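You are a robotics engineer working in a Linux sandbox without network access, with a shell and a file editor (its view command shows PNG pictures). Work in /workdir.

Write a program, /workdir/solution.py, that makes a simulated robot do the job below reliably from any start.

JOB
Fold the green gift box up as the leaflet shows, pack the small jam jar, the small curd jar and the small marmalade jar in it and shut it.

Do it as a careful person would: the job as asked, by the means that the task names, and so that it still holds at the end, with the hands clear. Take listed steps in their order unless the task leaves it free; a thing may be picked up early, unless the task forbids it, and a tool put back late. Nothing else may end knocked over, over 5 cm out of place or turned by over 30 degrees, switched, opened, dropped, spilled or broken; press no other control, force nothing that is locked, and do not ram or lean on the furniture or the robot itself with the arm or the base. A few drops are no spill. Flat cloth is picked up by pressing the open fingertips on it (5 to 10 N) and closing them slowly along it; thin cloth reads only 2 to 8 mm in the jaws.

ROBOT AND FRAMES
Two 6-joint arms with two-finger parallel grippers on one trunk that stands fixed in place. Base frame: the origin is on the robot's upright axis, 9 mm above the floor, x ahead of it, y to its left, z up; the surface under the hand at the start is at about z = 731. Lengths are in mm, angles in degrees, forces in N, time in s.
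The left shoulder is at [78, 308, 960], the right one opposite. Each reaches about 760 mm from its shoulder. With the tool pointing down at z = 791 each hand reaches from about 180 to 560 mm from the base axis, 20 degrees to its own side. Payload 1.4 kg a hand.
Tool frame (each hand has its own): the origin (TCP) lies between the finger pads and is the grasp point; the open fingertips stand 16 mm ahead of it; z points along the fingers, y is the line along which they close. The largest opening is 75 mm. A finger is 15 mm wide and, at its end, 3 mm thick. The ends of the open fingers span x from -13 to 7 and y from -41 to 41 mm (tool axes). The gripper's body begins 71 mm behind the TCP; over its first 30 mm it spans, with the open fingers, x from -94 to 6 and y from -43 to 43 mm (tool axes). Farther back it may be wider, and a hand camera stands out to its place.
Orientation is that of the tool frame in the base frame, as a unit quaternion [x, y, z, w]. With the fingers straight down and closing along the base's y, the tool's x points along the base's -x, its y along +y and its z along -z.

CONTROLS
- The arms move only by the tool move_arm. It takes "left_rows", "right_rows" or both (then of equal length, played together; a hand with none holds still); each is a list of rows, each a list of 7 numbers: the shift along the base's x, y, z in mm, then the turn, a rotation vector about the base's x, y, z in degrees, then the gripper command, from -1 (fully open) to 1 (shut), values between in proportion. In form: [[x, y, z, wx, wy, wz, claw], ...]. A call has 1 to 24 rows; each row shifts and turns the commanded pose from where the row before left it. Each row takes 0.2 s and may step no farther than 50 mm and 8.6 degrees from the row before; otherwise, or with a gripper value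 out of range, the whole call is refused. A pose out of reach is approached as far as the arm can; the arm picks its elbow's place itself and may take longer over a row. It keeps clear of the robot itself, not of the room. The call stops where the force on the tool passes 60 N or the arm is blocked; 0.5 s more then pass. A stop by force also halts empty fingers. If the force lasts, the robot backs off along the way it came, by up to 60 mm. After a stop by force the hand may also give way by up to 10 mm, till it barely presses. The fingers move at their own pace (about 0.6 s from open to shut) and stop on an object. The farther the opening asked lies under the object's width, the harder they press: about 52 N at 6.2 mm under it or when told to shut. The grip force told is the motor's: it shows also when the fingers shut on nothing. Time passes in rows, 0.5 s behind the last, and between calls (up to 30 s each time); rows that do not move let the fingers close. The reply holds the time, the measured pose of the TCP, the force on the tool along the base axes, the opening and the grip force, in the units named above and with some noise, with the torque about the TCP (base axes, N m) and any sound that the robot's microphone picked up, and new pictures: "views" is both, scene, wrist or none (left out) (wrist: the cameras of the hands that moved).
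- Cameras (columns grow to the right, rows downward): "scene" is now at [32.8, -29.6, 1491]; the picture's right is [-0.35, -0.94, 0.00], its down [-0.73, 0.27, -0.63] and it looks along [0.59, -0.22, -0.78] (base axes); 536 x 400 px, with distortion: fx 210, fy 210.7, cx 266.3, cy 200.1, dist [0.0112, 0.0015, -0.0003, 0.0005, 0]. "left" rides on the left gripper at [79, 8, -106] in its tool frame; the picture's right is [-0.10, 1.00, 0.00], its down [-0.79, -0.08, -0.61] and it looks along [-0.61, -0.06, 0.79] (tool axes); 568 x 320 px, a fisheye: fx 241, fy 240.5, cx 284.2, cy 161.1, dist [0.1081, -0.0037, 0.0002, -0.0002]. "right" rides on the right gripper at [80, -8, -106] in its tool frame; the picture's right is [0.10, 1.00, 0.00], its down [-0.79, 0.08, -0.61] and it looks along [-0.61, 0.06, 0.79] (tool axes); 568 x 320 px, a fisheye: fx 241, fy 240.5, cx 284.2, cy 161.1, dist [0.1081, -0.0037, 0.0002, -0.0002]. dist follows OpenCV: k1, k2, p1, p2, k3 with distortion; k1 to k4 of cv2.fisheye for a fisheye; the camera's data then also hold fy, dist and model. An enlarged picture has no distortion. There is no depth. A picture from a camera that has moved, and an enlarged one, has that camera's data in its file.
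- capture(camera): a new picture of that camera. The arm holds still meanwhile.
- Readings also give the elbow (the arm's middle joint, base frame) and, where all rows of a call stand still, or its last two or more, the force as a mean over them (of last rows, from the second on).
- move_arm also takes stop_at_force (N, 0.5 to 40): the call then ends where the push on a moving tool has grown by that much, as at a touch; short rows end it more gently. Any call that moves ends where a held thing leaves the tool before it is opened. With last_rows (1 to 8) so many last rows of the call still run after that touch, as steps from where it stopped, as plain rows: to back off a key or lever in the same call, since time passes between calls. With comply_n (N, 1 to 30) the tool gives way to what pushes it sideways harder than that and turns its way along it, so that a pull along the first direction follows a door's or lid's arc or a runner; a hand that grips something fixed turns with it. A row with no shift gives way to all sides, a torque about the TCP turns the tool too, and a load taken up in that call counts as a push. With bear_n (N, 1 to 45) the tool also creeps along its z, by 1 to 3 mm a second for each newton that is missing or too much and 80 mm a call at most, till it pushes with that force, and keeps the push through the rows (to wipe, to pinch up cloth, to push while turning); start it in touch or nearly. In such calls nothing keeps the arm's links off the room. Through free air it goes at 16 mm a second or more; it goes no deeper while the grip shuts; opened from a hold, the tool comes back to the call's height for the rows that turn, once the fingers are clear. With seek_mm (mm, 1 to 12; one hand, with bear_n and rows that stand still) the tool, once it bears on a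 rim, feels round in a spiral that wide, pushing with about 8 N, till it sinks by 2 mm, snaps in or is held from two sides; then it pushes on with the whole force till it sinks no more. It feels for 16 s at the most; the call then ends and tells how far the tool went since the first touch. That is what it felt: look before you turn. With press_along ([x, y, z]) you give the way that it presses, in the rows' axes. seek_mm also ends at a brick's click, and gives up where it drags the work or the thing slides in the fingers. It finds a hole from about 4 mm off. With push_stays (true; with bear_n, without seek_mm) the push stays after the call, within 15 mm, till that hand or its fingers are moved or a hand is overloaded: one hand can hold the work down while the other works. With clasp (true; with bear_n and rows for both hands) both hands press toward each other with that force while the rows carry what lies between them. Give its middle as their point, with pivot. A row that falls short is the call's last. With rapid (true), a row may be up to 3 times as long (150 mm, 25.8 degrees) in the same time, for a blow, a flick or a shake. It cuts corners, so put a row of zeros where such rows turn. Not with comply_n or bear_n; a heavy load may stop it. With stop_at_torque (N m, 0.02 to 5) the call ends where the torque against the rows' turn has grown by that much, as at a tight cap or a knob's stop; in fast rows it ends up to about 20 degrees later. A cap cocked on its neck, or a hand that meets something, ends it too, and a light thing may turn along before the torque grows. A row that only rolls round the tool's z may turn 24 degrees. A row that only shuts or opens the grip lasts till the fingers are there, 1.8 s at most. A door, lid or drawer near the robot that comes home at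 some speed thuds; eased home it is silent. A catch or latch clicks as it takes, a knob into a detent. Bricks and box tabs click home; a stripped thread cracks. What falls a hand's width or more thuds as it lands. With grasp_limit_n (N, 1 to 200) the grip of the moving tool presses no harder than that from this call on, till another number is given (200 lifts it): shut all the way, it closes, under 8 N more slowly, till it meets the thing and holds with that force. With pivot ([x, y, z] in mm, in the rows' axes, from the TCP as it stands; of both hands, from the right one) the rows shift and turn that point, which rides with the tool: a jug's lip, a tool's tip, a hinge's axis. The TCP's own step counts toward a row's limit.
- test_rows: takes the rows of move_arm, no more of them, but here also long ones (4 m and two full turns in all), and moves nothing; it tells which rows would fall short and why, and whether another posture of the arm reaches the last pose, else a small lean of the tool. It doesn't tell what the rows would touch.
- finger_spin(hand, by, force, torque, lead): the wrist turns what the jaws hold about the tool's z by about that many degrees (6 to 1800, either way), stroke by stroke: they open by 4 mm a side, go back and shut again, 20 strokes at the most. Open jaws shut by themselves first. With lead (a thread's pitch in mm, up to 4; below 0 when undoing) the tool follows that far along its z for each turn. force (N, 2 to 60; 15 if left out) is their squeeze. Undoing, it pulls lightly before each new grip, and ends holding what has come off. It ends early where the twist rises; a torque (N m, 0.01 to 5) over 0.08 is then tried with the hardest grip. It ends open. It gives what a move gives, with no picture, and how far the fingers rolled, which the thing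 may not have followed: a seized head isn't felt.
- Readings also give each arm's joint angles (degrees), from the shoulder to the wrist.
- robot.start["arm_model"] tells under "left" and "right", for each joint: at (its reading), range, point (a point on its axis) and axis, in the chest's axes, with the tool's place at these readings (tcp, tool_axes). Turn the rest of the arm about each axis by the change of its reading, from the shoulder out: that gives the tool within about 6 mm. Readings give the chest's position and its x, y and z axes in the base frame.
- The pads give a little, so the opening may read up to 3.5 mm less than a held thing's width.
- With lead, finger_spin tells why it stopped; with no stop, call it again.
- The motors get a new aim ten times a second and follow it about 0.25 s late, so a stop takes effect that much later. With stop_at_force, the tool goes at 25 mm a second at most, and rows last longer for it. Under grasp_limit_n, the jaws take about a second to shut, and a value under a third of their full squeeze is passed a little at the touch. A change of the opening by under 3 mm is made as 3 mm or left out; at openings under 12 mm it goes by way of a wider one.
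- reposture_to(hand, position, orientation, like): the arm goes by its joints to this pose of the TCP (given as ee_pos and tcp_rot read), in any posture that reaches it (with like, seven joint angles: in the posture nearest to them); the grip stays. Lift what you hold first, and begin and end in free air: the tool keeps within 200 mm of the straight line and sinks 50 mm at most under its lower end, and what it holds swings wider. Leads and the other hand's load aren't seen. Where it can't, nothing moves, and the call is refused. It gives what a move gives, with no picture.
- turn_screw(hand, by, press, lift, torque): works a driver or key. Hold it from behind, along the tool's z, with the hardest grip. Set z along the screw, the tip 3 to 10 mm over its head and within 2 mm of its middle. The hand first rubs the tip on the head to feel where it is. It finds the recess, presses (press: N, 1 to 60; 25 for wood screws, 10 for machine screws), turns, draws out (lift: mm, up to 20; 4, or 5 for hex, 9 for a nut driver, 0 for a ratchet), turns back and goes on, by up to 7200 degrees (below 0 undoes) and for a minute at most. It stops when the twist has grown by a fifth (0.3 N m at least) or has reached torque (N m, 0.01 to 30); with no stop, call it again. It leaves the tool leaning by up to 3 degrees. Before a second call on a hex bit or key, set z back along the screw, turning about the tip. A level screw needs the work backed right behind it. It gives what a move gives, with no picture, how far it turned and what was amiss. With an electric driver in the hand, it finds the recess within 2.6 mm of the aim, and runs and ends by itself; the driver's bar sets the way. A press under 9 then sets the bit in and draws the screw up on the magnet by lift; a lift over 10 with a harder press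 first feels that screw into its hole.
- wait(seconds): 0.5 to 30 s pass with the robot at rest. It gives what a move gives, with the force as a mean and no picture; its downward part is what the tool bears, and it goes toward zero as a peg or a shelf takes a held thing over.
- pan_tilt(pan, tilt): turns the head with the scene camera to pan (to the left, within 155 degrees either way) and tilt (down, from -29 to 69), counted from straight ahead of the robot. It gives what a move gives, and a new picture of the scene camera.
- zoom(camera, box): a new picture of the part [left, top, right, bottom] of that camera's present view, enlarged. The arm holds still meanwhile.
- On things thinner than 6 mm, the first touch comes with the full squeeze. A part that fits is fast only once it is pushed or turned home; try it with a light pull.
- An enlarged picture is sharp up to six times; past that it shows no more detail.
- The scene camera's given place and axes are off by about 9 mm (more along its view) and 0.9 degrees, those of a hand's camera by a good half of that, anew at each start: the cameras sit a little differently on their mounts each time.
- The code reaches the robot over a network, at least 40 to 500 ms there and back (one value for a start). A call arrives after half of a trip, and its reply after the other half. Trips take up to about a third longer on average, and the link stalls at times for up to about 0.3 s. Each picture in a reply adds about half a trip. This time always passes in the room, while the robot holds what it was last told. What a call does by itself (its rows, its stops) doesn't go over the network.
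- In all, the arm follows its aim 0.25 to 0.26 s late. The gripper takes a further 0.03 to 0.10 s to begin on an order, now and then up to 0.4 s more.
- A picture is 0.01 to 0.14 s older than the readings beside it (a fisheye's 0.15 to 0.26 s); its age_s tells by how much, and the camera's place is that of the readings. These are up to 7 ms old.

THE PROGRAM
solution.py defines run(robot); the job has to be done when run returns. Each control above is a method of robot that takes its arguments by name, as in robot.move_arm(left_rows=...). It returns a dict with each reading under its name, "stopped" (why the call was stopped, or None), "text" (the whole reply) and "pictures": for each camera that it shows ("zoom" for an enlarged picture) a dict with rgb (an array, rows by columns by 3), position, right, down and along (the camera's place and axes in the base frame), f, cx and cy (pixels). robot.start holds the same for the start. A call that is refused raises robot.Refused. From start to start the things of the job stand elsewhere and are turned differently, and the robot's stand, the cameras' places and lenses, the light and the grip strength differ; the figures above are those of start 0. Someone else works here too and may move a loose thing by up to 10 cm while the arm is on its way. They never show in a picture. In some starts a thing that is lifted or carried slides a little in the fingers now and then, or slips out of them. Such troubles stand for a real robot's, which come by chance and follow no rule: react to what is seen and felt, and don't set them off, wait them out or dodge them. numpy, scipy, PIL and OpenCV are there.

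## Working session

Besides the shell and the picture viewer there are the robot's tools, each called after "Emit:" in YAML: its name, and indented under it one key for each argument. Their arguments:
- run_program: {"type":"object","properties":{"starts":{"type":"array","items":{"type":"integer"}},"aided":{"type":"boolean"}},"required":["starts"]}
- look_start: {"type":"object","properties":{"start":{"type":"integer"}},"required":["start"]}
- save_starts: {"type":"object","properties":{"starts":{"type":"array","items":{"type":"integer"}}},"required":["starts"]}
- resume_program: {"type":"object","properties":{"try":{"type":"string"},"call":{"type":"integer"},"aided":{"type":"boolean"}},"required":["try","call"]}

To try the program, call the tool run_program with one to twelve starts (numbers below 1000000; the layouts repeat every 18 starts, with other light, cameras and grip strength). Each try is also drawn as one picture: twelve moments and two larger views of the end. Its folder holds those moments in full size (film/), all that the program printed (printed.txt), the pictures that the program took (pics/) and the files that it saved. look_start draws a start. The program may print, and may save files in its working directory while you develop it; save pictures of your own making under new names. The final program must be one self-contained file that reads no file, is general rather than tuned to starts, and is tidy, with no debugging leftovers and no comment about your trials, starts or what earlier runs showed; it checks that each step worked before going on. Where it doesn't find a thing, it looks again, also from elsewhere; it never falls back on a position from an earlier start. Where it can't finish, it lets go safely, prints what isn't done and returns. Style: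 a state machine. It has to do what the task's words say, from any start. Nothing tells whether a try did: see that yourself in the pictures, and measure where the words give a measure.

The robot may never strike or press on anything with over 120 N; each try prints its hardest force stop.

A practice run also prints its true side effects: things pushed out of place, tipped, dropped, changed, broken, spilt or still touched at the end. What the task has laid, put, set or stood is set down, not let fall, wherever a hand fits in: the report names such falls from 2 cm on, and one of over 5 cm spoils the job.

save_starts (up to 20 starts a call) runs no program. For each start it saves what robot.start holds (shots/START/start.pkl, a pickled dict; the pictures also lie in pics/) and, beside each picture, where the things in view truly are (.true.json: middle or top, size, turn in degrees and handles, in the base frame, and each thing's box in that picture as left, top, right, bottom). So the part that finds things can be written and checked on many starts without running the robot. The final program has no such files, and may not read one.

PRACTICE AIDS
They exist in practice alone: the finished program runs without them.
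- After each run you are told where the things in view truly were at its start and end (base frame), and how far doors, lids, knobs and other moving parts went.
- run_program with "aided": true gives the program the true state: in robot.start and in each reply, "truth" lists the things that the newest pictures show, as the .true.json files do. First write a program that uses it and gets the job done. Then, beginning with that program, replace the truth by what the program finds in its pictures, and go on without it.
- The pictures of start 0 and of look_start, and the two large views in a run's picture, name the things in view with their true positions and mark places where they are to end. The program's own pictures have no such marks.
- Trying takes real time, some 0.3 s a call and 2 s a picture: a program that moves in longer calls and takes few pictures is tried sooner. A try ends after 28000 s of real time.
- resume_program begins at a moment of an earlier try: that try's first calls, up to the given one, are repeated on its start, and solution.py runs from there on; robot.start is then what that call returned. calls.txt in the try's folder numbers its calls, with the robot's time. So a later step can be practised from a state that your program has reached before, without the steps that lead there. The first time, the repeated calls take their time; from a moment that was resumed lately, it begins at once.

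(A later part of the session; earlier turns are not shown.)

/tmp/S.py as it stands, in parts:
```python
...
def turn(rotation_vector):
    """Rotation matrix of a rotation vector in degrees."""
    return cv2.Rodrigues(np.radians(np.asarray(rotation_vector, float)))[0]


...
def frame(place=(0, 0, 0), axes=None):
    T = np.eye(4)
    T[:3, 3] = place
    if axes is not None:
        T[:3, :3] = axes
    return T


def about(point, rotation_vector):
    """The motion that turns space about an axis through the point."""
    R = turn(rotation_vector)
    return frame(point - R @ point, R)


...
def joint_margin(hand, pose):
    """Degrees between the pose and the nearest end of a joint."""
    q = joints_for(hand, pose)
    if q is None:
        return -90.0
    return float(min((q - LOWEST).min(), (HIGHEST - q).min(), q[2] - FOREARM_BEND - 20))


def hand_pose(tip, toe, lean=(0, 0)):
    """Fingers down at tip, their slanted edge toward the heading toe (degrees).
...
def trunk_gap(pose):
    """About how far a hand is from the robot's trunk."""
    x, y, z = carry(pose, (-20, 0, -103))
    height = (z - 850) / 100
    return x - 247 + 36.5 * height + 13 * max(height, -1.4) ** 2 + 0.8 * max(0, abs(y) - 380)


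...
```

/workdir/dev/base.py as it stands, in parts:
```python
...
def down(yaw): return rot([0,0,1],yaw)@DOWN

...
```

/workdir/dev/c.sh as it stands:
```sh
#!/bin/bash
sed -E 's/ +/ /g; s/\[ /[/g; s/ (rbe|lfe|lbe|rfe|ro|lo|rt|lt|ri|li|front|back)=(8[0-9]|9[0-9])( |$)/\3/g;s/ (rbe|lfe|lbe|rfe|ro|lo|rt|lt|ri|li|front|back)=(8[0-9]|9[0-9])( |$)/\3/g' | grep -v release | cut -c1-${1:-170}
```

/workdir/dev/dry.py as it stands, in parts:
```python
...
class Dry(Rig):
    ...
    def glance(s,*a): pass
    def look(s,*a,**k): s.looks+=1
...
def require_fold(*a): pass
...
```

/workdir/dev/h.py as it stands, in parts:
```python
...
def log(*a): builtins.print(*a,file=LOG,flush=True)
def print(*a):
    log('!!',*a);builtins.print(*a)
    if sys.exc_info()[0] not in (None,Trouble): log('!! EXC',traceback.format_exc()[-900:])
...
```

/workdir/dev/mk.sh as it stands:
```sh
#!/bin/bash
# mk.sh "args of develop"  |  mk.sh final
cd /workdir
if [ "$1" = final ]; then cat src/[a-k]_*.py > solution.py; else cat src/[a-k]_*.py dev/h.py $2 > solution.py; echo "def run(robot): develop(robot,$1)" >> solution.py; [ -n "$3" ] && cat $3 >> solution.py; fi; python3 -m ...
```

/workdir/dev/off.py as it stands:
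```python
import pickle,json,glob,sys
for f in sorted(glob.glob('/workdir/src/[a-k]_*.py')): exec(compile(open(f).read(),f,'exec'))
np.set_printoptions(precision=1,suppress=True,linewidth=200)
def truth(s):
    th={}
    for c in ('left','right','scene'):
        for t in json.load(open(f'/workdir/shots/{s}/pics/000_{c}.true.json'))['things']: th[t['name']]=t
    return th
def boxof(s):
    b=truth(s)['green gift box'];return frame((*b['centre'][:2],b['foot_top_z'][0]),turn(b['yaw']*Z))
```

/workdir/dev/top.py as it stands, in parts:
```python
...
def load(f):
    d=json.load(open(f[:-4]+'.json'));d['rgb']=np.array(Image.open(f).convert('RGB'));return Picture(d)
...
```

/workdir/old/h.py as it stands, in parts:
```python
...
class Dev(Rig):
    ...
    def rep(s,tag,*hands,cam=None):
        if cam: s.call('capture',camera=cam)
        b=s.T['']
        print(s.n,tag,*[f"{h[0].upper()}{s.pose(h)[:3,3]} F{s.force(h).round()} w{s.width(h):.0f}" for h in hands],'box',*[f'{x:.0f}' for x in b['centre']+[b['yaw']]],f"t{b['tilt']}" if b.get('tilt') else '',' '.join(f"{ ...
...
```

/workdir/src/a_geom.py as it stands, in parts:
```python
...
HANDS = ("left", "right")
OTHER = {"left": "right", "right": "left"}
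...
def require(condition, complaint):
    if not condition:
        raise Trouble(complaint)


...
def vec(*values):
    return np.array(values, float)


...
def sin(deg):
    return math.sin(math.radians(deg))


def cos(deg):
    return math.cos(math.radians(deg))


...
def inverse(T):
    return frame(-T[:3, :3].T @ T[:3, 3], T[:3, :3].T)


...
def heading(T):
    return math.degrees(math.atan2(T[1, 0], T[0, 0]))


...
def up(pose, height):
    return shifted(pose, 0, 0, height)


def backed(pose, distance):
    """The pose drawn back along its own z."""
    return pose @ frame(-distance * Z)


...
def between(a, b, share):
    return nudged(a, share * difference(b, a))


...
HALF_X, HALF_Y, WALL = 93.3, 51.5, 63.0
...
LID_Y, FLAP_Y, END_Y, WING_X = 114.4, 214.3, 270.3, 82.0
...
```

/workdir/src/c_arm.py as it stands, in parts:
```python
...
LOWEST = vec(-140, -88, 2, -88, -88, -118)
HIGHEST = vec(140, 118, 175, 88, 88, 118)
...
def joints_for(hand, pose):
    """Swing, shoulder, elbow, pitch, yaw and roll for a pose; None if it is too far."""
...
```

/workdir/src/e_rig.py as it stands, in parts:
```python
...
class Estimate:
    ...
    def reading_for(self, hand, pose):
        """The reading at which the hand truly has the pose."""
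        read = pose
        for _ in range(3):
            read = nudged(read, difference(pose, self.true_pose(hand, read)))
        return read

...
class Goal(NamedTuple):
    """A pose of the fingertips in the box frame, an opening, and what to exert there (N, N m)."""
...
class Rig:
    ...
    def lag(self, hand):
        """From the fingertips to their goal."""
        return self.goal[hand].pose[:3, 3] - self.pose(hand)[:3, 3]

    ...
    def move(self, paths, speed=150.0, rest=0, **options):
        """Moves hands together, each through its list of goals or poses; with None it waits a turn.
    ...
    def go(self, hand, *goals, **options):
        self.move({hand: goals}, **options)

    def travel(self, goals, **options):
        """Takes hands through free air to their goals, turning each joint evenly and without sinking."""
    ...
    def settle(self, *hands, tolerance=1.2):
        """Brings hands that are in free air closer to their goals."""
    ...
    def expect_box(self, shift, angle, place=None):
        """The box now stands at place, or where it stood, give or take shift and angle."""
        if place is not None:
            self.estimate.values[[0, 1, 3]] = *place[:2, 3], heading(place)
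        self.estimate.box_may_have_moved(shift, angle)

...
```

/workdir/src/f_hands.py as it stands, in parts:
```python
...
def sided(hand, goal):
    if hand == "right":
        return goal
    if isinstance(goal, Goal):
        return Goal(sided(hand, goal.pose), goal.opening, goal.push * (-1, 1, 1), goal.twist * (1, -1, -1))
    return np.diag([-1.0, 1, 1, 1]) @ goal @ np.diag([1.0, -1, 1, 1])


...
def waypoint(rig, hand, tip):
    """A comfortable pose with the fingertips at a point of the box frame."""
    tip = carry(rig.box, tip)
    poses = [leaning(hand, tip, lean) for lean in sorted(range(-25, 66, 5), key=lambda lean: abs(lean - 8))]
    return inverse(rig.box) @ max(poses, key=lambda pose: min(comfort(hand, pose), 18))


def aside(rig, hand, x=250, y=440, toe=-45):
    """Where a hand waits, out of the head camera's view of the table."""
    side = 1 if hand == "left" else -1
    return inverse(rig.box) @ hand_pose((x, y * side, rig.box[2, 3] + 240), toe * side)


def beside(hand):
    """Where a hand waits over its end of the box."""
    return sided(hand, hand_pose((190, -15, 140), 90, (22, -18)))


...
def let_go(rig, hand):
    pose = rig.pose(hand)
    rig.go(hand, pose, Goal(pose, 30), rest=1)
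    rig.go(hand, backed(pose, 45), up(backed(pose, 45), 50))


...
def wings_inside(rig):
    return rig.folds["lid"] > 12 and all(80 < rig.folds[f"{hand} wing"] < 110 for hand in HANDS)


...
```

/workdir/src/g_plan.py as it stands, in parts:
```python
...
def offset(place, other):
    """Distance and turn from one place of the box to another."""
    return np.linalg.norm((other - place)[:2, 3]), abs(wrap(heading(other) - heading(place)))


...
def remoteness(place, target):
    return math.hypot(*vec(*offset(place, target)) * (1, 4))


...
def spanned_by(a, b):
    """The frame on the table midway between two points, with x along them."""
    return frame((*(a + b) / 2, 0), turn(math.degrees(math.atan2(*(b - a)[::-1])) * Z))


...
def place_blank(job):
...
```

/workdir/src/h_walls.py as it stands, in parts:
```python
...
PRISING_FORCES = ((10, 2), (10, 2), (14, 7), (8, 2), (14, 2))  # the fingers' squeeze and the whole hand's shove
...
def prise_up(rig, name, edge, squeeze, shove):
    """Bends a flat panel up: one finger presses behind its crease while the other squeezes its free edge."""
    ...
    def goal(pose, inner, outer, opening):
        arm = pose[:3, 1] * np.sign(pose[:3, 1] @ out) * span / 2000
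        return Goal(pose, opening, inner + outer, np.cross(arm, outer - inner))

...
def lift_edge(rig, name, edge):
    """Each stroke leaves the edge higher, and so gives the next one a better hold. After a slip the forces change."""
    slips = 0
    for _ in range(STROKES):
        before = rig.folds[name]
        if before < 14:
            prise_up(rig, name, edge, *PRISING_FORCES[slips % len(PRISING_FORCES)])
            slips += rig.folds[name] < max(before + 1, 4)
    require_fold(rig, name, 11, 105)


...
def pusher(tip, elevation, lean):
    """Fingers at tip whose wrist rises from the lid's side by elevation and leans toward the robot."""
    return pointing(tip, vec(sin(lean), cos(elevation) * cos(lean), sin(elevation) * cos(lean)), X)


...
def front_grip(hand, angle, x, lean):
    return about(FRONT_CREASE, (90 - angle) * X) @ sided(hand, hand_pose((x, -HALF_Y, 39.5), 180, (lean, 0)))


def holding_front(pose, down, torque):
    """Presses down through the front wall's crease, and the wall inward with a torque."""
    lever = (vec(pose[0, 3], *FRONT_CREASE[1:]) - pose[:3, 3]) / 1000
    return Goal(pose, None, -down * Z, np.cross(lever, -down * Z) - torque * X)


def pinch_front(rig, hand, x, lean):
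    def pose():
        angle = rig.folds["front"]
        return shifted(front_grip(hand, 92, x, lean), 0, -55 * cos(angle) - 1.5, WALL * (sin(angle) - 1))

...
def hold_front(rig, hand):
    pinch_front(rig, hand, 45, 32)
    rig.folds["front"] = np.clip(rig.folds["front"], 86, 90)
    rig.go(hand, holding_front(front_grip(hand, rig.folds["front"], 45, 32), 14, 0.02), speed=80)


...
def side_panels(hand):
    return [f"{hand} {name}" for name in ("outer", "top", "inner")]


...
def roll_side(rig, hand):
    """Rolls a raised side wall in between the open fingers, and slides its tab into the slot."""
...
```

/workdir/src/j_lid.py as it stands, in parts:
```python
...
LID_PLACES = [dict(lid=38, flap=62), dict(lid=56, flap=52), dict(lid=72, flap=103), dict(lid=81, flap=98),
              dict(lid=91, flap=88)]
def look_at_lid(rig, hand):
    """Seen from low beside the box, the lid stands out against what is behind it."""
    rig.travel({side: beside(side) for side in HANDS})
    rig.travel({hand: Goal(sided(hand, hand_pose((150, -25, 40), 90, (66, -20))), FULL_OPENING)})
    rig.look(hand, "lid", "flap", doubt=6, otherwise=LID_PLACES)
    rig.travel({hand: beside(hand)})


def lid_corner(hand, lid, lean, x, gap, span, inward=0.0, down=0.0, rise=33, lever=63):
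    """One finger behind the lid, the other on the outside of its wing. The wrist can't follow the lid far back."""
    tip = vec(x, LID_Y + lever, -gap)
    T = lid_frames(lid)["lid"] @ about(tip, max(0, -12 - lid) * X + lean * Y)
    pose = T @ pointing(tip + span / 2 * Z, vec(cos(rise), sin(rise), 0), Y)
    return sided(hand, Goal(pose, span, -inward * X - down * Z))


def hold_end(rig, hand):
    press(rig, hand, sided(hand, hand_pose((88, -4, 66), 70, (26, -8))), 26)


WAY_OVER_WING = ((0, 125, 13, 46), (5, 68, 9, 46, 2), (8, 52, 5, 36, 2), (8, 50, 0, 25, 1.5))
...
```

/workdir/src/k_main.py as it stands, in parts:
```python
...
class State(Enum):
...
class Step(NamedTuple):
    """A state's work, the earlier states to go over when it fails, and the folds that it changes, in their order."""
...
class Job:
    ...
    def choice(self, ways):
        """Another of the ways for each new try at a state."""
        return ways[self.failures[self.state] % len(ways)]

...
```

Emit:
resume_program:
  try: "143_start95"
  call: 248
  aided: true

```text
start 95: the program ran to its end; ended at 448 s after 80 calls; force stops 0; side effects: none; picture: runs/145_start95/film.png
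truly, at the start (base frame, mm): green gift box middle [425.0, 128.0, 737.0], turned 39.0 degrees; small jam jar middle [357.0, 434.0, 755.0], turned 6.0 degrees; green gift box inside top [422.0, 131.0, 738.0], turned 39.0 degrees; small curd jar middle [539.0, 411.0, 755.0], turned 66.0 degrees; small marmalade jar middle [448.0, -106.0, 755.0], turned -112.0 degrees; green gift box left inner wall middle [274.0, 7.0, 737.0], turned to -0.0 degrees (shut 90.0, open 0.0); green gift box left wall top middle [300.0, 28.0, 737.0], turned to -0.0 degrees (shut 90.0, open 0.0); green gift box left outer wall middle [327.0, 50.0, 737.0], turned to -0.0 degrees (shut 90.0, open 0.0); green gift box left front ear middle [388.0, -6.0, 737.0], turned to -0.0 degrees (shut 90.0, open 0.0); green gift box left back ear middle [286.0, 121.0, 737.0], turned to 0.0 degrees (shut 90.0, open 0.0); green gift box lid middle [321.0, 256.0, 737.0], turned to -0.0 degrees (shut 90.0, open 0.0); green gift box tuck flap middle [273.0, 317.0, 737.0], turned to -0.0 degrees (shut 90.0, open 0.0); green gift box left lid wing middle [240.0, 190.0, 737.0], turned to 0.0 degrees (shut 90.0, open 0.0); green gift box back wall middle [372.0, 193.0, 737.0], turned to -0.0 degrees (shut 90.0, open 0.0); green gift box right lid wing middle [403.0, 322.0, 737.0], turned to 0.0 degrees (shut 90.0, open 0.0); green gift box front wall middle [477.0, 64.0, 737.0], turned to 0.0 degrees (shut 90.0, open 0.0)
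truly, at the end (base frame, mm): green gift box middle [385.0, -46.0, 737.0], turned -178.0 degrees; small jam jar middle [357.0, 434.0, 755.0], turned 6.0 degrees; green gift box inside top [385.0, -50.0, 738.0], turned -178.0 degrees; small curd jar middle [539.0, 411.0, 755.0], turned 66.0 degrees; small marmalade jar middle [627.0, -271.0, 755.0], turned -136.0 degrees; green gift box tuck flap middle [392.0, -287.0, 745.0], turned to 16.9 degrees (shut 90.0, open 0.0); green gift box lid middle [390.0, -211.0, 737.0], turned to -0.0 degrees (shut 90.0, open 0.0); green gift box left lid wing middle [495.0, -208.0, 737.0], turned to 0.0 degrees (shut 90.0, open 0.0); green gift box right lid wing middle [285.0, -214.0, 737.0], turned to 0.8 degrees (shut 90.0, open 0.0); green gift box back wall middle [388.0, -129.0, 737.0], turned to -0.0 degrees (shut 90.0, open 0.0); green gift box left back ear middle [500.0, -125.0, 737.0], turned to 0.1 degrees (shut 90.0, open 0.0); green gift box right back ear middle [275.0, -131.0, 737.0], turned to 0.0 degrees (shut 90.0, open 0.0); green gift box left outer wall middle [510.0, -43.0, 737.0], turned to 0.0 degrees (shut 90.0, open 0.0); green gift box right outer wall middle [260.0, -50.0, 737.0], turned to 0.0 degrees (shut 90.0, open 0.0); green gift box left wall top middle [545.0, -42.0, 737.0], turned to 0.0 degrees (shut 90.0, open 0.0); green gift box right wall top middle [225.0, -51.0, 737.0], turned to -0.0 degrees (shut 90.0, open 0.0)
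truly, parts that move: green gift box left inner wall turns from 90 (shut) to 0 (open) degrees: -0 at the start, -0 to -0 on the way, 0 at the end; green gift box left wall top turns from 90 (shut) to 0 (open) degrees: -0 at the start, -0 to -0 on the way, 0 at the end; green gift box left outer wall turns from 90 (shut) to 0 (open) degrees: -0 at the start, -0 to 0.2 on the way, 0 at the end; green gift box left front ear turns from 90 (shut) to 0 (open) degrees: -0 at the start, -0 to 0.1 on the way, 0.1 at the end; green gift box left back ear turns from 90 (shut) to 0 (open) degrees: 0 at the start, 0 to 0.1 on the way, 0.1 at the end; green gift box lid turns from 90 (shut) to 0 (open) degrees: -0 at the start, -0 to 0.1 on the way, -0 at the end; green gift box tuck flap turns from 90 (shut) to 0 (open) degrees: -0 at the start, -0 to 40.3 on the way, 16.9 at the end; green gift box left lid wing turns from 90 (shut) to 0 (open) degrees: 0 at the start, 0 to 0 on the way, 0 at the end
```

```bash
cd /workdir; cat > dev/tr.sh <<'E'
#!/bin/bash
grep -E ' m |^ +>|!' /workdir/runs/$1*/log.txt | sed -E 's/ +/ /g; s/\[ /[/g; s/ (rbe|lfe|lbe|rfe|ro|lo|rt|lt|ri|li)=[89][0-9]//g' | awk '/!/{print; next} / m /{m=$0; next} {print m " ||" $0}' | sed -E 's/ > [0-9]+//; s/ m [a-z_]+//' | cut -c1-${2:-150}
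E
chmod +x dev/tr.sh; dev/tr.sh 145 | grep -E 'F\[[-0-9]+ [-0-9]+ -[0-9][0-9]\]|!' | head -30
```

```text
 256 R[37 -81 -8] lag[-7 -2 10] F[0 -1 -26] w74.5 || box 395 0 -173 front=4
 258 R[38 -78 -12] lag[-8 -2 14] F[0 0 -30] w70.7 || box 395 0 -173 front=4
 260 R[46 -55 -5] lag[-16 -25 12] F[1 -4 -22] w62.3 || box 387 -30 -173 front=7
 262 R[47 -52 -2] lag[-17 -27 13] F[1 -4 -22] w61.6 || box 386 -33 -174 front=14
 264 R[49 -48 1] lag[-19 -30 15] F[1 -5 -23] w60.2 || box 385 -37 -175 front=19
 266 R[49 -46 4] lag[-19 -30 16] F[1 -6 -23] w60.2 || box 384 -38 -175 front=27
 268 R[50 -45 7] lag[-20 -28 17] F[0 -7 -23] w59.8 || box 384 -38 -176 front=34
 270 R[42 -59 18] lag[-12 -14 6] F[-1 -6 -10] w74.5 || box 385 -32 -177 front=11
 282 R[34 -81 -8] lag[-4 -2 9] F[0 -1 -26] w74.5 || box 389 -29 -178 front=11
 284 R[35 -78 -9] lag[-5 -2 11] F[0 -1 -30] w67.5 || box 389 -28 -178 front=11
 286 R[37 -60 -3] lag[-7 -20 10] F[1 -4 -22] w62.6 || box 386 -50 -177 front=16
 288 R[39 -57 0] lag[-9 -23 11] F[1 -4 -22] w62.3 || box 385 -51 -177 front=24
 290 R[39 -54 3] lag[-9 -24 13] F[1 -5 -22] w59.8 || box 385 -54 -177 front=31
 292 R[40 -51 6] lag[-10 -24 14] F[1 -5 -22] w59.5 || box 385 -55 -178 front=39
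 294 R[41 -50 9] lag[-11 -23 15] F[1 -6 -22] w57.7 || box 385 -55 -178 front=47
 296 R[36 -60 19] lag[-6 -13 5] F[0 -5 -10] w74.2 || box 385 -53 -178 front=21
 310 R[4 241 -6] lag[-4 -3 8] F[1 2 -25] w74.5 || box 387 -50 -179 
 312 R[5 239 -7] lag[-5 -3 9] F[1 3 -30] w69.3 || box 387 -53 -179 
 314 R[3 237 1] lag[-3 -1 5] F[0 4 -21] w68.9 || box 387 -52 -179 flap=11
 316 R[3 235 6] lag[-3 0 5] F[0 3 -21] w68.2 || box 387 -52 -179 flap=20
 318 R[3 231 11] lag[-3 3 5] F[0 3 -22] w67.2 || box 387 -52 -179 flap=30
 320 R[3 229 14] lag[-3 3 6] F[0 2 -21] w63.0 || box 386 -52 -179 flap=37
 322 R[3 230 16] lag[-3 -1 8] F[0 1 -19] w53.5 || box 387 -49 -179 flap=40
```

```bash
cd /workdir; grep -nE '^[A-Z_, ]+ = ' src/a_geom.py | cut -c1-130; cat > /tmp/e.py <<'E'
import sys; sys.path.insert(0,'dev'); from ed import F
h=F('h_')
h.rep("while angle < 40 and","while angle + rig.folds[name] < 38 and")
h.cut("def lift_edge(rig","def pusher(",'''def lift_edge(job, name, edge):
    """Each stroke leaves the edge higher, and so gives the next one a better hold. After a slip the forces change."""
    rig, slips = job.rig, 0
    for _ in range(8):
        before = rig.folds[name]
        if before < 13:
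            prise_up(rig, name, edge, *PRISING_FORCES[slips % len(PRISING_FORCES)])
            slips += rig.folds[name] < max(before + 1, 4)
        if remoteness(rig.box, job.plan.sideways) > 60:
            place_blank(job)
    require_fold(rig, name, 11, 105)


def lift_edges(job):
    if job.rig.folds["front"] < 45:
        lift_edge(job, "front", (30, -LID_Y))
    if job.rig.folds["back"] < 28:
        lift_edge(job, "flap", (0, END_Y))


''')
h.rep("+ 15 * vec(0, -sin(33), cos(33)), 33, 10), 30)","+ 18 * vec(0, -sin(33), cos(33)), 33, 10), 36)")
h.rep('''    """Rolls a raised side wall in between the open fingers, and slides its tab into the slot."""
    other = OTHER[hand]
    hold = rig.goal[other]
''','''    """Rolls a raised side wall in between the open fingers, and slides its tab into the slot.

    Both fingers get under the wall before the other hand takes the front wall, whose ear may press it down.
    """
    other = OTHER[hand]
''')
h.rep('''    rig.look(hand, *side_panels(hand), "back", "front", doubt=4)
''','''    hold_front(rig, other)
    hold = rig.goal[other]
    rig.look(hand, *side_panels(hand), "back", "front", doubt=4, otherwise=[{f"{hand} outer": 14}])
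    require_fold(rig, f"{hand} outer", 22, 80)
''')
h.rep('''          (95, 13, -3, 30, (-1, -3.5))], speed=60, rest=2)
''','''          (95, 13, -3, 30, (-1, -3.5))], speed=60, rest=2)
    require(rig.lag(hand)[2] > -18, f"the {hand} inner wall doesn't go down")
''')
h.rep('''        hold_front(rig, other)
        roll_side(rig, hand)''','''        roll_side(rig, hand)''')
h.cut("def turn_box(job):","# ---------------------------------------------------------------- leaflet step 3",'''def carried(goal, start, target):
    """Goals that ride with the box from its place at the start to the target."""
    shifts = [inverse(start) @ between(start, target, share) for share in np.linspace(0, 1, 6)]
    return [goal._replace(pose=shift @ goal.pose, push=shift[:3, :3] @ goal.push) for shift in shifts]


def drag_box(rig, target):
    """Takes the open box along by its front wall."""
    hand, other = "right", "left"
    over_lid = [waypoint(rig, hand, (0, 240, 230))] if rig.pose(hand)[1, 3] > 100 else []
    rig.travel({other: aside(rig, other)})
    rig.go(hand, *over_lid, waypoint(rig, hand, (30, 20, 240)))
    pinch_front(rig, hand, 30, 25)
    rig.go(hand, *carried(holding_front(up(front_grip(hand, 88, 30, 25), 3), 0, 0.04), rig.box, target), speed=120)
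    rig.settle(hand, tolerance=5)
    rig.expect_box(6, 3, target)
    if rig.folds["left outer"] < 78:
        rig.folds["front"] = 80
    let_go(rig, hand)


def shove_box(rig, target):
    """Takes the box along between both hands, once its lid overhangs the front wall."""
    def at_end(hand, gap, force=0):
        return sided(hand, Goal(hand_pose((HALF_X + 4 + gap, 0, 22), 90, (35, -15)), 0, -force * X))

    rig.travel({hand: Goal(beside(hand), 0) for hand in HANDS})
    rig.move({hand: [at_end(hand, 30)] for hand in HANDS})
    rig.move({hand: [at_end(hand, 0, 1), *carried(at_end(hand, 0, 7), rig.box, target)] for hand in HANDS}, speed=60)
    rig.expect_box(10, 5, target)
    poses = {hand: rig.pose(hand) for hand in HANDS}
    rig.move({hand: [pose, backed(pose, 50), beside(hand)] for hand, pose in poses.items()}, speed=100)


def turn_box(job):
    rig, target, lowered = job.rig, job.plan.facing, wings_inside(job.rig)
    if remoteness(rig.box, target) > (55 if lowered else 28):
        (shove_box if lowered else drag_box)(rig, target)
        rig.look("right", "front", "back", "lid")
        distance, angle = offset(rig.box, target)
        require(distance < 30 and angle < 10, "the box hasn't come round")


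''')
j=F('j_')
j.rep('''def look_at_lid(rig, hand):
    """Seen from low beside the box, the lid stands out against what is behind it."""
''','''def look_at_lid(rig):
    """Seen from low beside the box, the lid stands out against what is behind it."""
    hand = "left" if heading(rig.box) < -98 else "right"
''')
j.rep('''    look_at_lid(rig, hand)
    require(is_tucked''','''    look_at_lid(rig)
    require(is_tucked''')
j.rep('''    look_at_lid(rig, hand)
    require_fold''','''    look_at_lid(rig)
    require_fold''')
j.rep('''        way_in = [(48, 20, 56, 2, 38, 1, 2.5), (46, 45, 60, 3, 62, 0, 2, 30, 76)]
    hold_end(rig, other)
    creasing = [(48, 55, 48, 3, 70, 0, 2, 28, 88), (78, 55, 48, 3, 70, 0, job.choice((3.3, 4.5, 6)), 22, 76)]
    rig.go(hand, *[lid_corner(hand, *step) for step in way_in + creasing], speed=80, rest=2)
''','''        lid = np.clip(rig.folds["lid"], 32, 48)
        way_in = [(lid, 20, 56, 2, 38, 1, 2.5), (lid - 2, 45, 60, 3, 62, 0, 2, 30, 76)]
    hold_end(rig, other)
    creasing = [(48, 55, 48, 3, 70, 0, 2, 28, 88), (78, 55, 48, 3, 70, 0, job.choice((3.3, 4.5, 6)), 22, 76)]
    rig.go(hand, *[lid_corner(hand, *step) for step in way_in + creasing], speed=80, rest=2)
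''')
j.rep('''    rig.folds.update({f"{hand} wing": 88, "lid": 40})
''','''    rig.folds.update({f"{hand} wing": 88, "lid": 40})
    rig.expect_box(4, 2)
''')
k=F('k_')
k.rep('look_at_lid(job.rig, "right")','look_at_lid(job.rig)')
k.rep('job.choice(("scene", *HANDS))','job.choice(("scene", "scene", *HANDS))')
k.rep('"""Finds the box again after a mishap, from another camera at each try."""','"""Finds the box again after a mishap, with the hands\' cameras where the head\'s fails."""')
k.rep('''    TUCK = "tuck''','''    SQUARE = "set the box square again"
    TUCK = "tuck''')
k.rep('''    State.TUCK: Step(tuck_flap, (State.LID,), LID_PLACES),''','''    State.SQUARE: Step(turn_box),
    State.TUCK: Step(tuck_flap, (State.LID, State.SQUARE), LID_PLACES),''')
e=F('e_')
e.cut("    def glance(",None,'''    def glance(self, hand, *free, place=None):
        """Reads folds with a hand that is bent by its load. Returns the box's rough place, which isn't kept."""
        kept = copy.deepcopy((self.estimate, self.trim))
        self.expect_box(6, 2, place)
        try:
            self.look(hand, *free, doubt=8)
            return self.box
        finally:
            self.estimate, self.trim = kept
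''')
j.rep('''    rig.glance(hand, "lid", "flap")
''','''    with contextlib.suppress(Trouble):
        rig.glance(hand, "lid", "flap")
''')
g=F('g_')
g.rep('''    places = path[:1] +''','''    def held_place():
        tips = spanned_by(*(rig.pose(hand)[:2, 3] for hand in HANDS))
        return rig.box @ tips @ inverse(spanned_by(*(corners[hand][1] for hand in HANDS)))

    places = path[:1] +''')
g.rep("    for place in places:\n","    for count, place in enumerate(places, 1):\n")
g.rep('''                break
    place = (spanned_by(*(rig.pose(hand)[:2, 3] for hand in HANDS))
             @ inverse(spanned_by(*(corners[hand][1] for hand in HANDS))))
''','''                break
        if count % 4 == 0 and place is not places[-1]:
            seen = rig.glance("left", place=held_place())
            require(remoteness(seen, held_place()) < 45, "a finger has lost its corner")
    place = held_place()
''')
g.rep("rig.expect_box(10, 4, rig.box @ place)","rig.expect_box(10, 4, place)")
E
python3 /tmp/e.py; sed -i 's/range(STROKES)/range(8)/' src/h_walls.py; cat dev/dry.py | head -50; grep -B3 "can't reach" runs/143_start100/log.txt | dev/c.sh 130; for d in runs/1{39,40,43}_start*; do grep 'look unclamp_wing l' $d/log.txt | grep -oE 'lid=[0-9/]+'; done | tr '\n' ' '
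```

```text
16:X, Y, Z = np.eye(3)
17:HANDS = ("left", "right")
18:OTHER = {"left": "right", "right": "left"}
63:    T = np.eye(4)
72:    R = turn(rotation_vector)
120:BOARD = 3.0
121:HALF_X, HALF_Y, WALL = 93.3, 51.5, 63.0
122:EAR_X, TOP_X, INNER_X, END_X = 90.1, 156.3, 163.1, 224.5
123:LID_Y, FLAP_Y, END_Y, WING_X = 114.4, 214.3, 270.3, 82.0
161:PANELS = blank_panels()
# kinematic dry run: python3 dev/dry.py "0,1,2" [until] [v]
exec(open('/workdir/dev/off.py').read())
import re
src=open('/workdir/dev/chk.py').read();exec(src[src.index('def hand_parts'):src.index('def check')])
from scipy.spatial import cKDTree
TAB={0:(288,-6.5,-70,440,-295,102),1:(307,-7,-107,442,-380,7),2:(287,-13.5,-55,470,-171,233),3:(315,-7.5,50,430,-125,275),4:(280,-4,-75,470,-291,116),5:(220,1.5,68,510,-140,250),6:(280,-10,-75,465,-250,153),7:(352,13.5,-25,470,-275,130),8:(272,-13.5,25,455,-88,305),9:(290,-10.5,-30,473,-219,180),10:(245,-3,15,494,-200,190),11:(192,12,90,459,20,420),12:(297,-1,130,505,-75,335),13:(120,-32,200,498,44,450),14:(310,12.5,97,468,-63,335),15:(232,5,120,430,-190,210),16:(195,0,0,447,-215,185),17:(210,-12,82,478,-98,305)}
LAY=pickle.load(open('/workdir/dev/layouts.pkl','rb'))
def obj(C,d): o=C.__new__(C);o.__dict__.update(d);return o
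def table_of(s):
    d,a,c,f,r,l=TAB[s];return obj(Table,dict(frame=frame(axes=turn(a*Z))@frame(d*X),ends=(c-620,c+620),leaflet=(f,r,l)))
_P={}
def parts(h,w):
    k=(h,round(w/5)*5)
    if k not in _P: _P[k]=np.concatenate(list(hand_parts(k[1],1 if h=='right' else -1).values()))[::3]
    return _P[k]
def who():
    f=sys._getframe(2)
    while f.f_code.co_name in('go','move','travel','settle','call','work','play'): f=f.f_back
    return f'{f.f_code.co_name}:{f.f_lineno}'
class Dry(Rig):
    def __init__(s,k):
        s.estimate=Estimate();B,_,jars=LAY[k];s.estimate.values[:4]=*B[:3,3],heading(B)
        s.jars=[vec(*j,B[2,3]+20) for j in jars];s.folds=dict.fromkeys(PANELS,0.);s.clicks=0;s.table=table_of(k)
        s.trim={h:np.zeros(6) for h in HANDS};s.lead={h:np.zeros(6) for h in HANDS};s.goal=dict.fromkeys(HANDS)
        s.aim={h:s.box@aside(s,h) for h in HANDS};s.opening=dict.fromkeys(HANDS,75.);s.wanted={h:joints_for(h,s.aim[h]) for h in HANDS}
        s.at=dict(s.aim);s.op=dict(s.opening);s.held={};s.notes=[];s.rows=0;s.calls=0;s.looks=0;s.tracks=[]
    def reading(s,h): return s.at[h]
    def width(s,h): return 66 if sys._getframe(1).f_code.co_name=='prise_up' else 42.4 if h in s.held else max(s.op[h],3)
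    def aim_for(s,h,g): s.wanted[h]=s.joints(h,g.pose);return link_frames(h,s.wanted[h])[-1]
    def glance(s,*a): pass
    def look(s,*a,**k): s.looks+=1
    def picture(s,*a,**k): return None
    def view(s,h): return None,None
    def call(s,control,**a):
        w=who();worst={};s.calls+=1
        def note(k,v,lim):
            if v<lim: worst[k]=min(worst.get(k,99),v)
        hs=[h for h in HANDS if h+'_rows' in a]
        for rows in zip(*[a[h+'_rows'] for h in hs]):
            s.rows+=1
            for h,r in zip(hs,rows):
                assert np.linalg.norm(r[:3])<=50 and np.linalg.norm(r[3:6])<=8.6,(w,r)
                s.at[h]=nudged(s.at[h]@inverse(TIP),np.array(r[:6]))@TIP;s.op[h]=(1-r[6])*37.5
                near=[i for i,j in enumerate(s.jars) if np.linalg.norm(j-s.at[h][:3,3])<12]
                if s.op[h]<42 and near and h not in s.held: s.held[h]=near[0]
                if s.op[h]>44: s.held.pop(h,None)
                if h in s.held: s.jars[s.held[h]]=carry(s.at[h],(-3,0,0))
            W={h:carry(s.at[h],parts(h,s.width(h))) for h in HANDS}
            note('hands',cKDTree(W['left']).query(W['right'],distance_upper_bound=99)[0].min(),22)
            for h in hs:
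 547 m clamp_wing L[-164 60 128] lag[0 0 -1] F[0 1 0] w46.0
 548 look clamp_wing l #105 135/150 err[5. -1.6] -0.4 lid=-16 lw=53/54
 548 m clamp_wing L[-165 59 128] lag[111 1 -1] F[0 1 0] w46.0
!! Trying to lower the lid with its wings inside: the left hand can't reach its place.
lid=49/50 lid=53/53 lid=54/54 lid=53/53 lid=54/55 lid=53/54 lid=52/54 lid=49/51 lid=49/49 lid=44/45 lid=51/52 lid=40/41 lid=48/47 lid=52/53 lid=52/52 lid=54/56 lid=40/25 lid=53/53 lid=46/46 lid=36/36 lid=39/38 lid=52/53 lid=53/54 lid=52/53 lid=52/53 
```

```bash
cd /workdir; dev/mk.sh final; cat > /tmp/r3.py <<'E'
exec(open('/workdir/dev/off.py').read())
np.set_printoptions(precision=0,suppress=True)
print(LOWEST,HIGHEST)
for x,y,a in ((421,10,-93),(421,10,-98),(440,0,-90),(400,0,-90)):
  B=frame((x,y,750),turn(a*Z))
  for lid in (-16,-25):
    print(x,y,a,lid,*[joints_for('left',B@lid_corner('left',lid,*s).pose) for s in WAY_OVER_WING[1::2]])
E
python3 /tmp/r3.py; sed -i 's/    def glance(s,\*a): pass/    def glance(s,*a,place=None): return place/' dev/dry.py; sed -n '/^def joints_for/,/^def joint_margin/p' src/c_arm.py
```

```text
[-140.  -88.    2.  -88.  -88. -118.] [140. 118. 175.  88.  88. 118.]
421 10 -93 -16 [ -6.  60.  65.  72.  58. -86.] [ -8.  64.  57.  76.  58. -85.]
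421 10 -93 -25 [ -6.  63.  60.  73.  58. -86.] [ -8.  67.  52.  79.  59. -84.]
421 10 -98 -16 [ -7.  69.  47.  86.  56. -79.] [ -9.  75.  35.  93.  57. -77.]
421 10 -98 -25 [ -7.  73.  40.  89.  57. -79.] [ -9.  83.  20. 100.  57. -77.]
440 0 -90 -16 [ -7.  60.  65.  66.  59. -93.] [ -9.  64.  56.  72.  59. -91.]
440 0 -90 -25 [ -6.  63.  60.  68.  59. -93.] [ -8.  67.  51.  74.  60. -91.]
400 0 -90 -16 [ -7.  50.  83.  57.  59. -94.] [ -9.  54.  77.  60.  59. -92.]
400 0 -90 -25 [ -7.  53.  80.  57.  59. -94.] [ -9.  56.  73.  61.  60. -92.]
def joints_for(hand, pose):
    """Swing, shoulder, elbow, pitch, yaw and roll for a pose; None if it is too far."""
    axes = pose[:3, :3]
    wrist = pose[:3, 3] - axes @ WRIST_TO_TIP - SHOULDER[hand]
    swing = math.degrees(math.atan2(wrist[1], wrist[0]))
    back = turn(-swing * Z)
    wrist, axes = back @ wrist, back @ axes
    pitch = math.degrees(math.atan2(axes[0, 2], axes[2, 2])) % 360
    yaw = math.degrees(math.asin(np.clip(-axes[1, 2], -1, 1)))
    rest = (turn(pitch * Y) @ turn(yaw * X)).T @ axes
    roll = math.degrees(math.atan2(rest[1, 0], rest[0, 0]))
    out, up = wrist[0] - SHOULDER_OUT - WRIST_LINK * sin(pitch), wrist[2] - WRIST_LINK * cos(pitch)
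    straight = (out * out + up * up - UPPER_ARM ** 2 - FOREARM ** 2) / (2 * UPPER_ARM * FOREARM)
    if abs(straight) >= 1:
        return None
    bend = math.degrees(math.acos(straight))
    shoulder = math.degrees(math.atan2(out, up)
                            - math.atan2(FOREARM * sin(bend), UPPER_ARM + FOREARM * cos(bend)))
    elbow = bend + FOREARM_BEND
    return vec(swing, shoulder, elbow, pitch - shoulder - elbow, yaw, roll)


def link_frames(hand, q):
    """Frames at the six joints and, last, at the fingertips."""
    steps = ((SHOULDER[hand], Z), (SHOULDER_OUT * X, Y), (UPPER_ARM * Z, Y),
             (FOREARM * vec(-sin(FOREARM_BEND), 0, cos(FOREARM_BEND)), Y),
             (WRIST_LINK * Z, X), (0 * Z, Z))
    frames = [np.eye(4)]
    for (shift, axis), angle in zip(steps, q):
        frames.append(frames[-1] @ frame(shift, turn(axis * angle)))
    return frames[1:] + [frames[-1] @ frame(WRIST_TO_TIP)]


def tip_levers(hand, q):
    """Torque on each joint for each N, and for each N m, at the fingertips (base axes)."""
    *links, tip = link_frames(hand, q)
    axes = np.array([link[:3, axis] for link, axis in zip(links, (2, 1, 1, 1, 0, 2))])
    return np.array([np.cross(axes, [tip[:3, 3] - link[:3, 3] for link in links]) / 1000, axes])


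def joint_margin(hand, pose):
```

```bash
cd /workdir; cat > /tmp/e.py <<'E'
import sys; sys.path.insert(0,'dev'); from ed import F
e=F('e_')
e.rep('''        for lean in sorted(range(-12, 13, 2), key=abs):
            q = joints_for(hand, self.estimate.reading_for(hand, about(pose[:3, 3], lean * across) @ pose))
''','''        for lean, axis in itertools.product(sorted(range(-12, 13, 2), key=abs), (across, 0.75 * Z)):
            q = joints_for(hand, self.estimate.reading_for(hand, about(pose[:3, 3], lean * axis) @ pose))
''')
E
python3 /tmp/e.py; dev/mk.sh final; timeout 550 python3 dev/dry.py "0,3,5,7,13,14" PACK 2>&1 | cut -c1-220 | tail -30
cat > /tmp/r3.py <<'E'
exec(open('/workdir/dev/off.py').read())
for x,y,a in ((362,4,-110),(380,9,-115),(400,9,-104),(370,0,-90),(420,0,-90),(450,0,-90),(400,0,-75)):
  B=frame((x,y,740),turn(a*Z));o=[]
  for h in HANDS:
    for P in (hand_pose((HALF_X+4,0,22),90,(35,-15)),hand_pose((HALF_X+34,0,22),90,(35,-15)),hand_pose((150, -25, 40), 90, (66, -20))):
      p=B@sided(h,P);o.append((round(joint_margin(h,p)),round(trunk_gap(p))))
  print(x,y,a,o)
E
python3 /tmp/r3.py
```

```text
== 0 [395.   0.] -175 [420.   0.] -90 slides 55 calls 391 rows 1689 looks 80
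  BACK crease_back:137 hands=18
== 3 [415.   0.] -175 [420.   0.] -90 slides 28 calls 372 rows 1681 looks 76
  BACK crease_back:137 hands=18
== 5 [395.   0.] -175 [420.   0.] -90 slides 65 calls 393 rows 1639 looks 80
  BACK crease_back:137 hands=18
== 7 [445.   0.] -172 [450.   0.] -90 slides 23 calls 351 rows 1557 looks 72
  BACK crease_back:137 hands=18
  SIDES raise_side:323 Ljar=7
== 13 [395.   0.] -175 [410.   0.] -90 slides 9 calls 353 rows 1650 looks 72
  BACK raise_back:152 Rleaflet=-12
  BACK crease_back:131 Rleaflet=-12
  BACK crease_back:132 Rleaflet=-12
  BACK crease_back:137 hands=18
  BACK crease_back:140 Rleaflet=5
  BACK crease_back:142 Rleaflet=-9
  TURN drag_box:203 Rleaflet=-1
  EARS fold_ear:257 Rleaflet=-41
  EARS fold_ear:262 Rleaflet=-50
  EARS fold_ear:267 Rleaflet=-35
== 14 [415.   0.] -175 [420.   0.] -90 slides 45 calls 373 rows 1617 looks 80
  BACK crease_back:137 hands=18
362 4 -110 [(52, 163), (51, 173), (20, 158), (25, 55), (21, 45), (-21, -10)]
380 9 -115 [(51, 194), (50, 206), (21, 197), (27, 61), (21, 48), (-30, -11)]
400 9 -104 [(53, 185), (52, 192), (19, 170), (39, 109), (35, 101), (13, 52)]
370 0 -90 [(45, 117), (43, 117), (22, 80), (45, 117), (43, 117), (22, 80)]
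420 0 -90 [(58, 167), (57, 167), (23, 130), (58, 167), (57, 167), (23, 130)]
450 0 -90 [(59, 197), (57, 197), (23, 160), (59, 197), (57, 197), (23, 160)]
400 0 -75 [(38, 106), (34, 98), (12, 48), (53, 187), (52, 195), (19, 175)]
```

```bash
cd /workdir; dev/mk.sh ""
```

```text
(no output)
```

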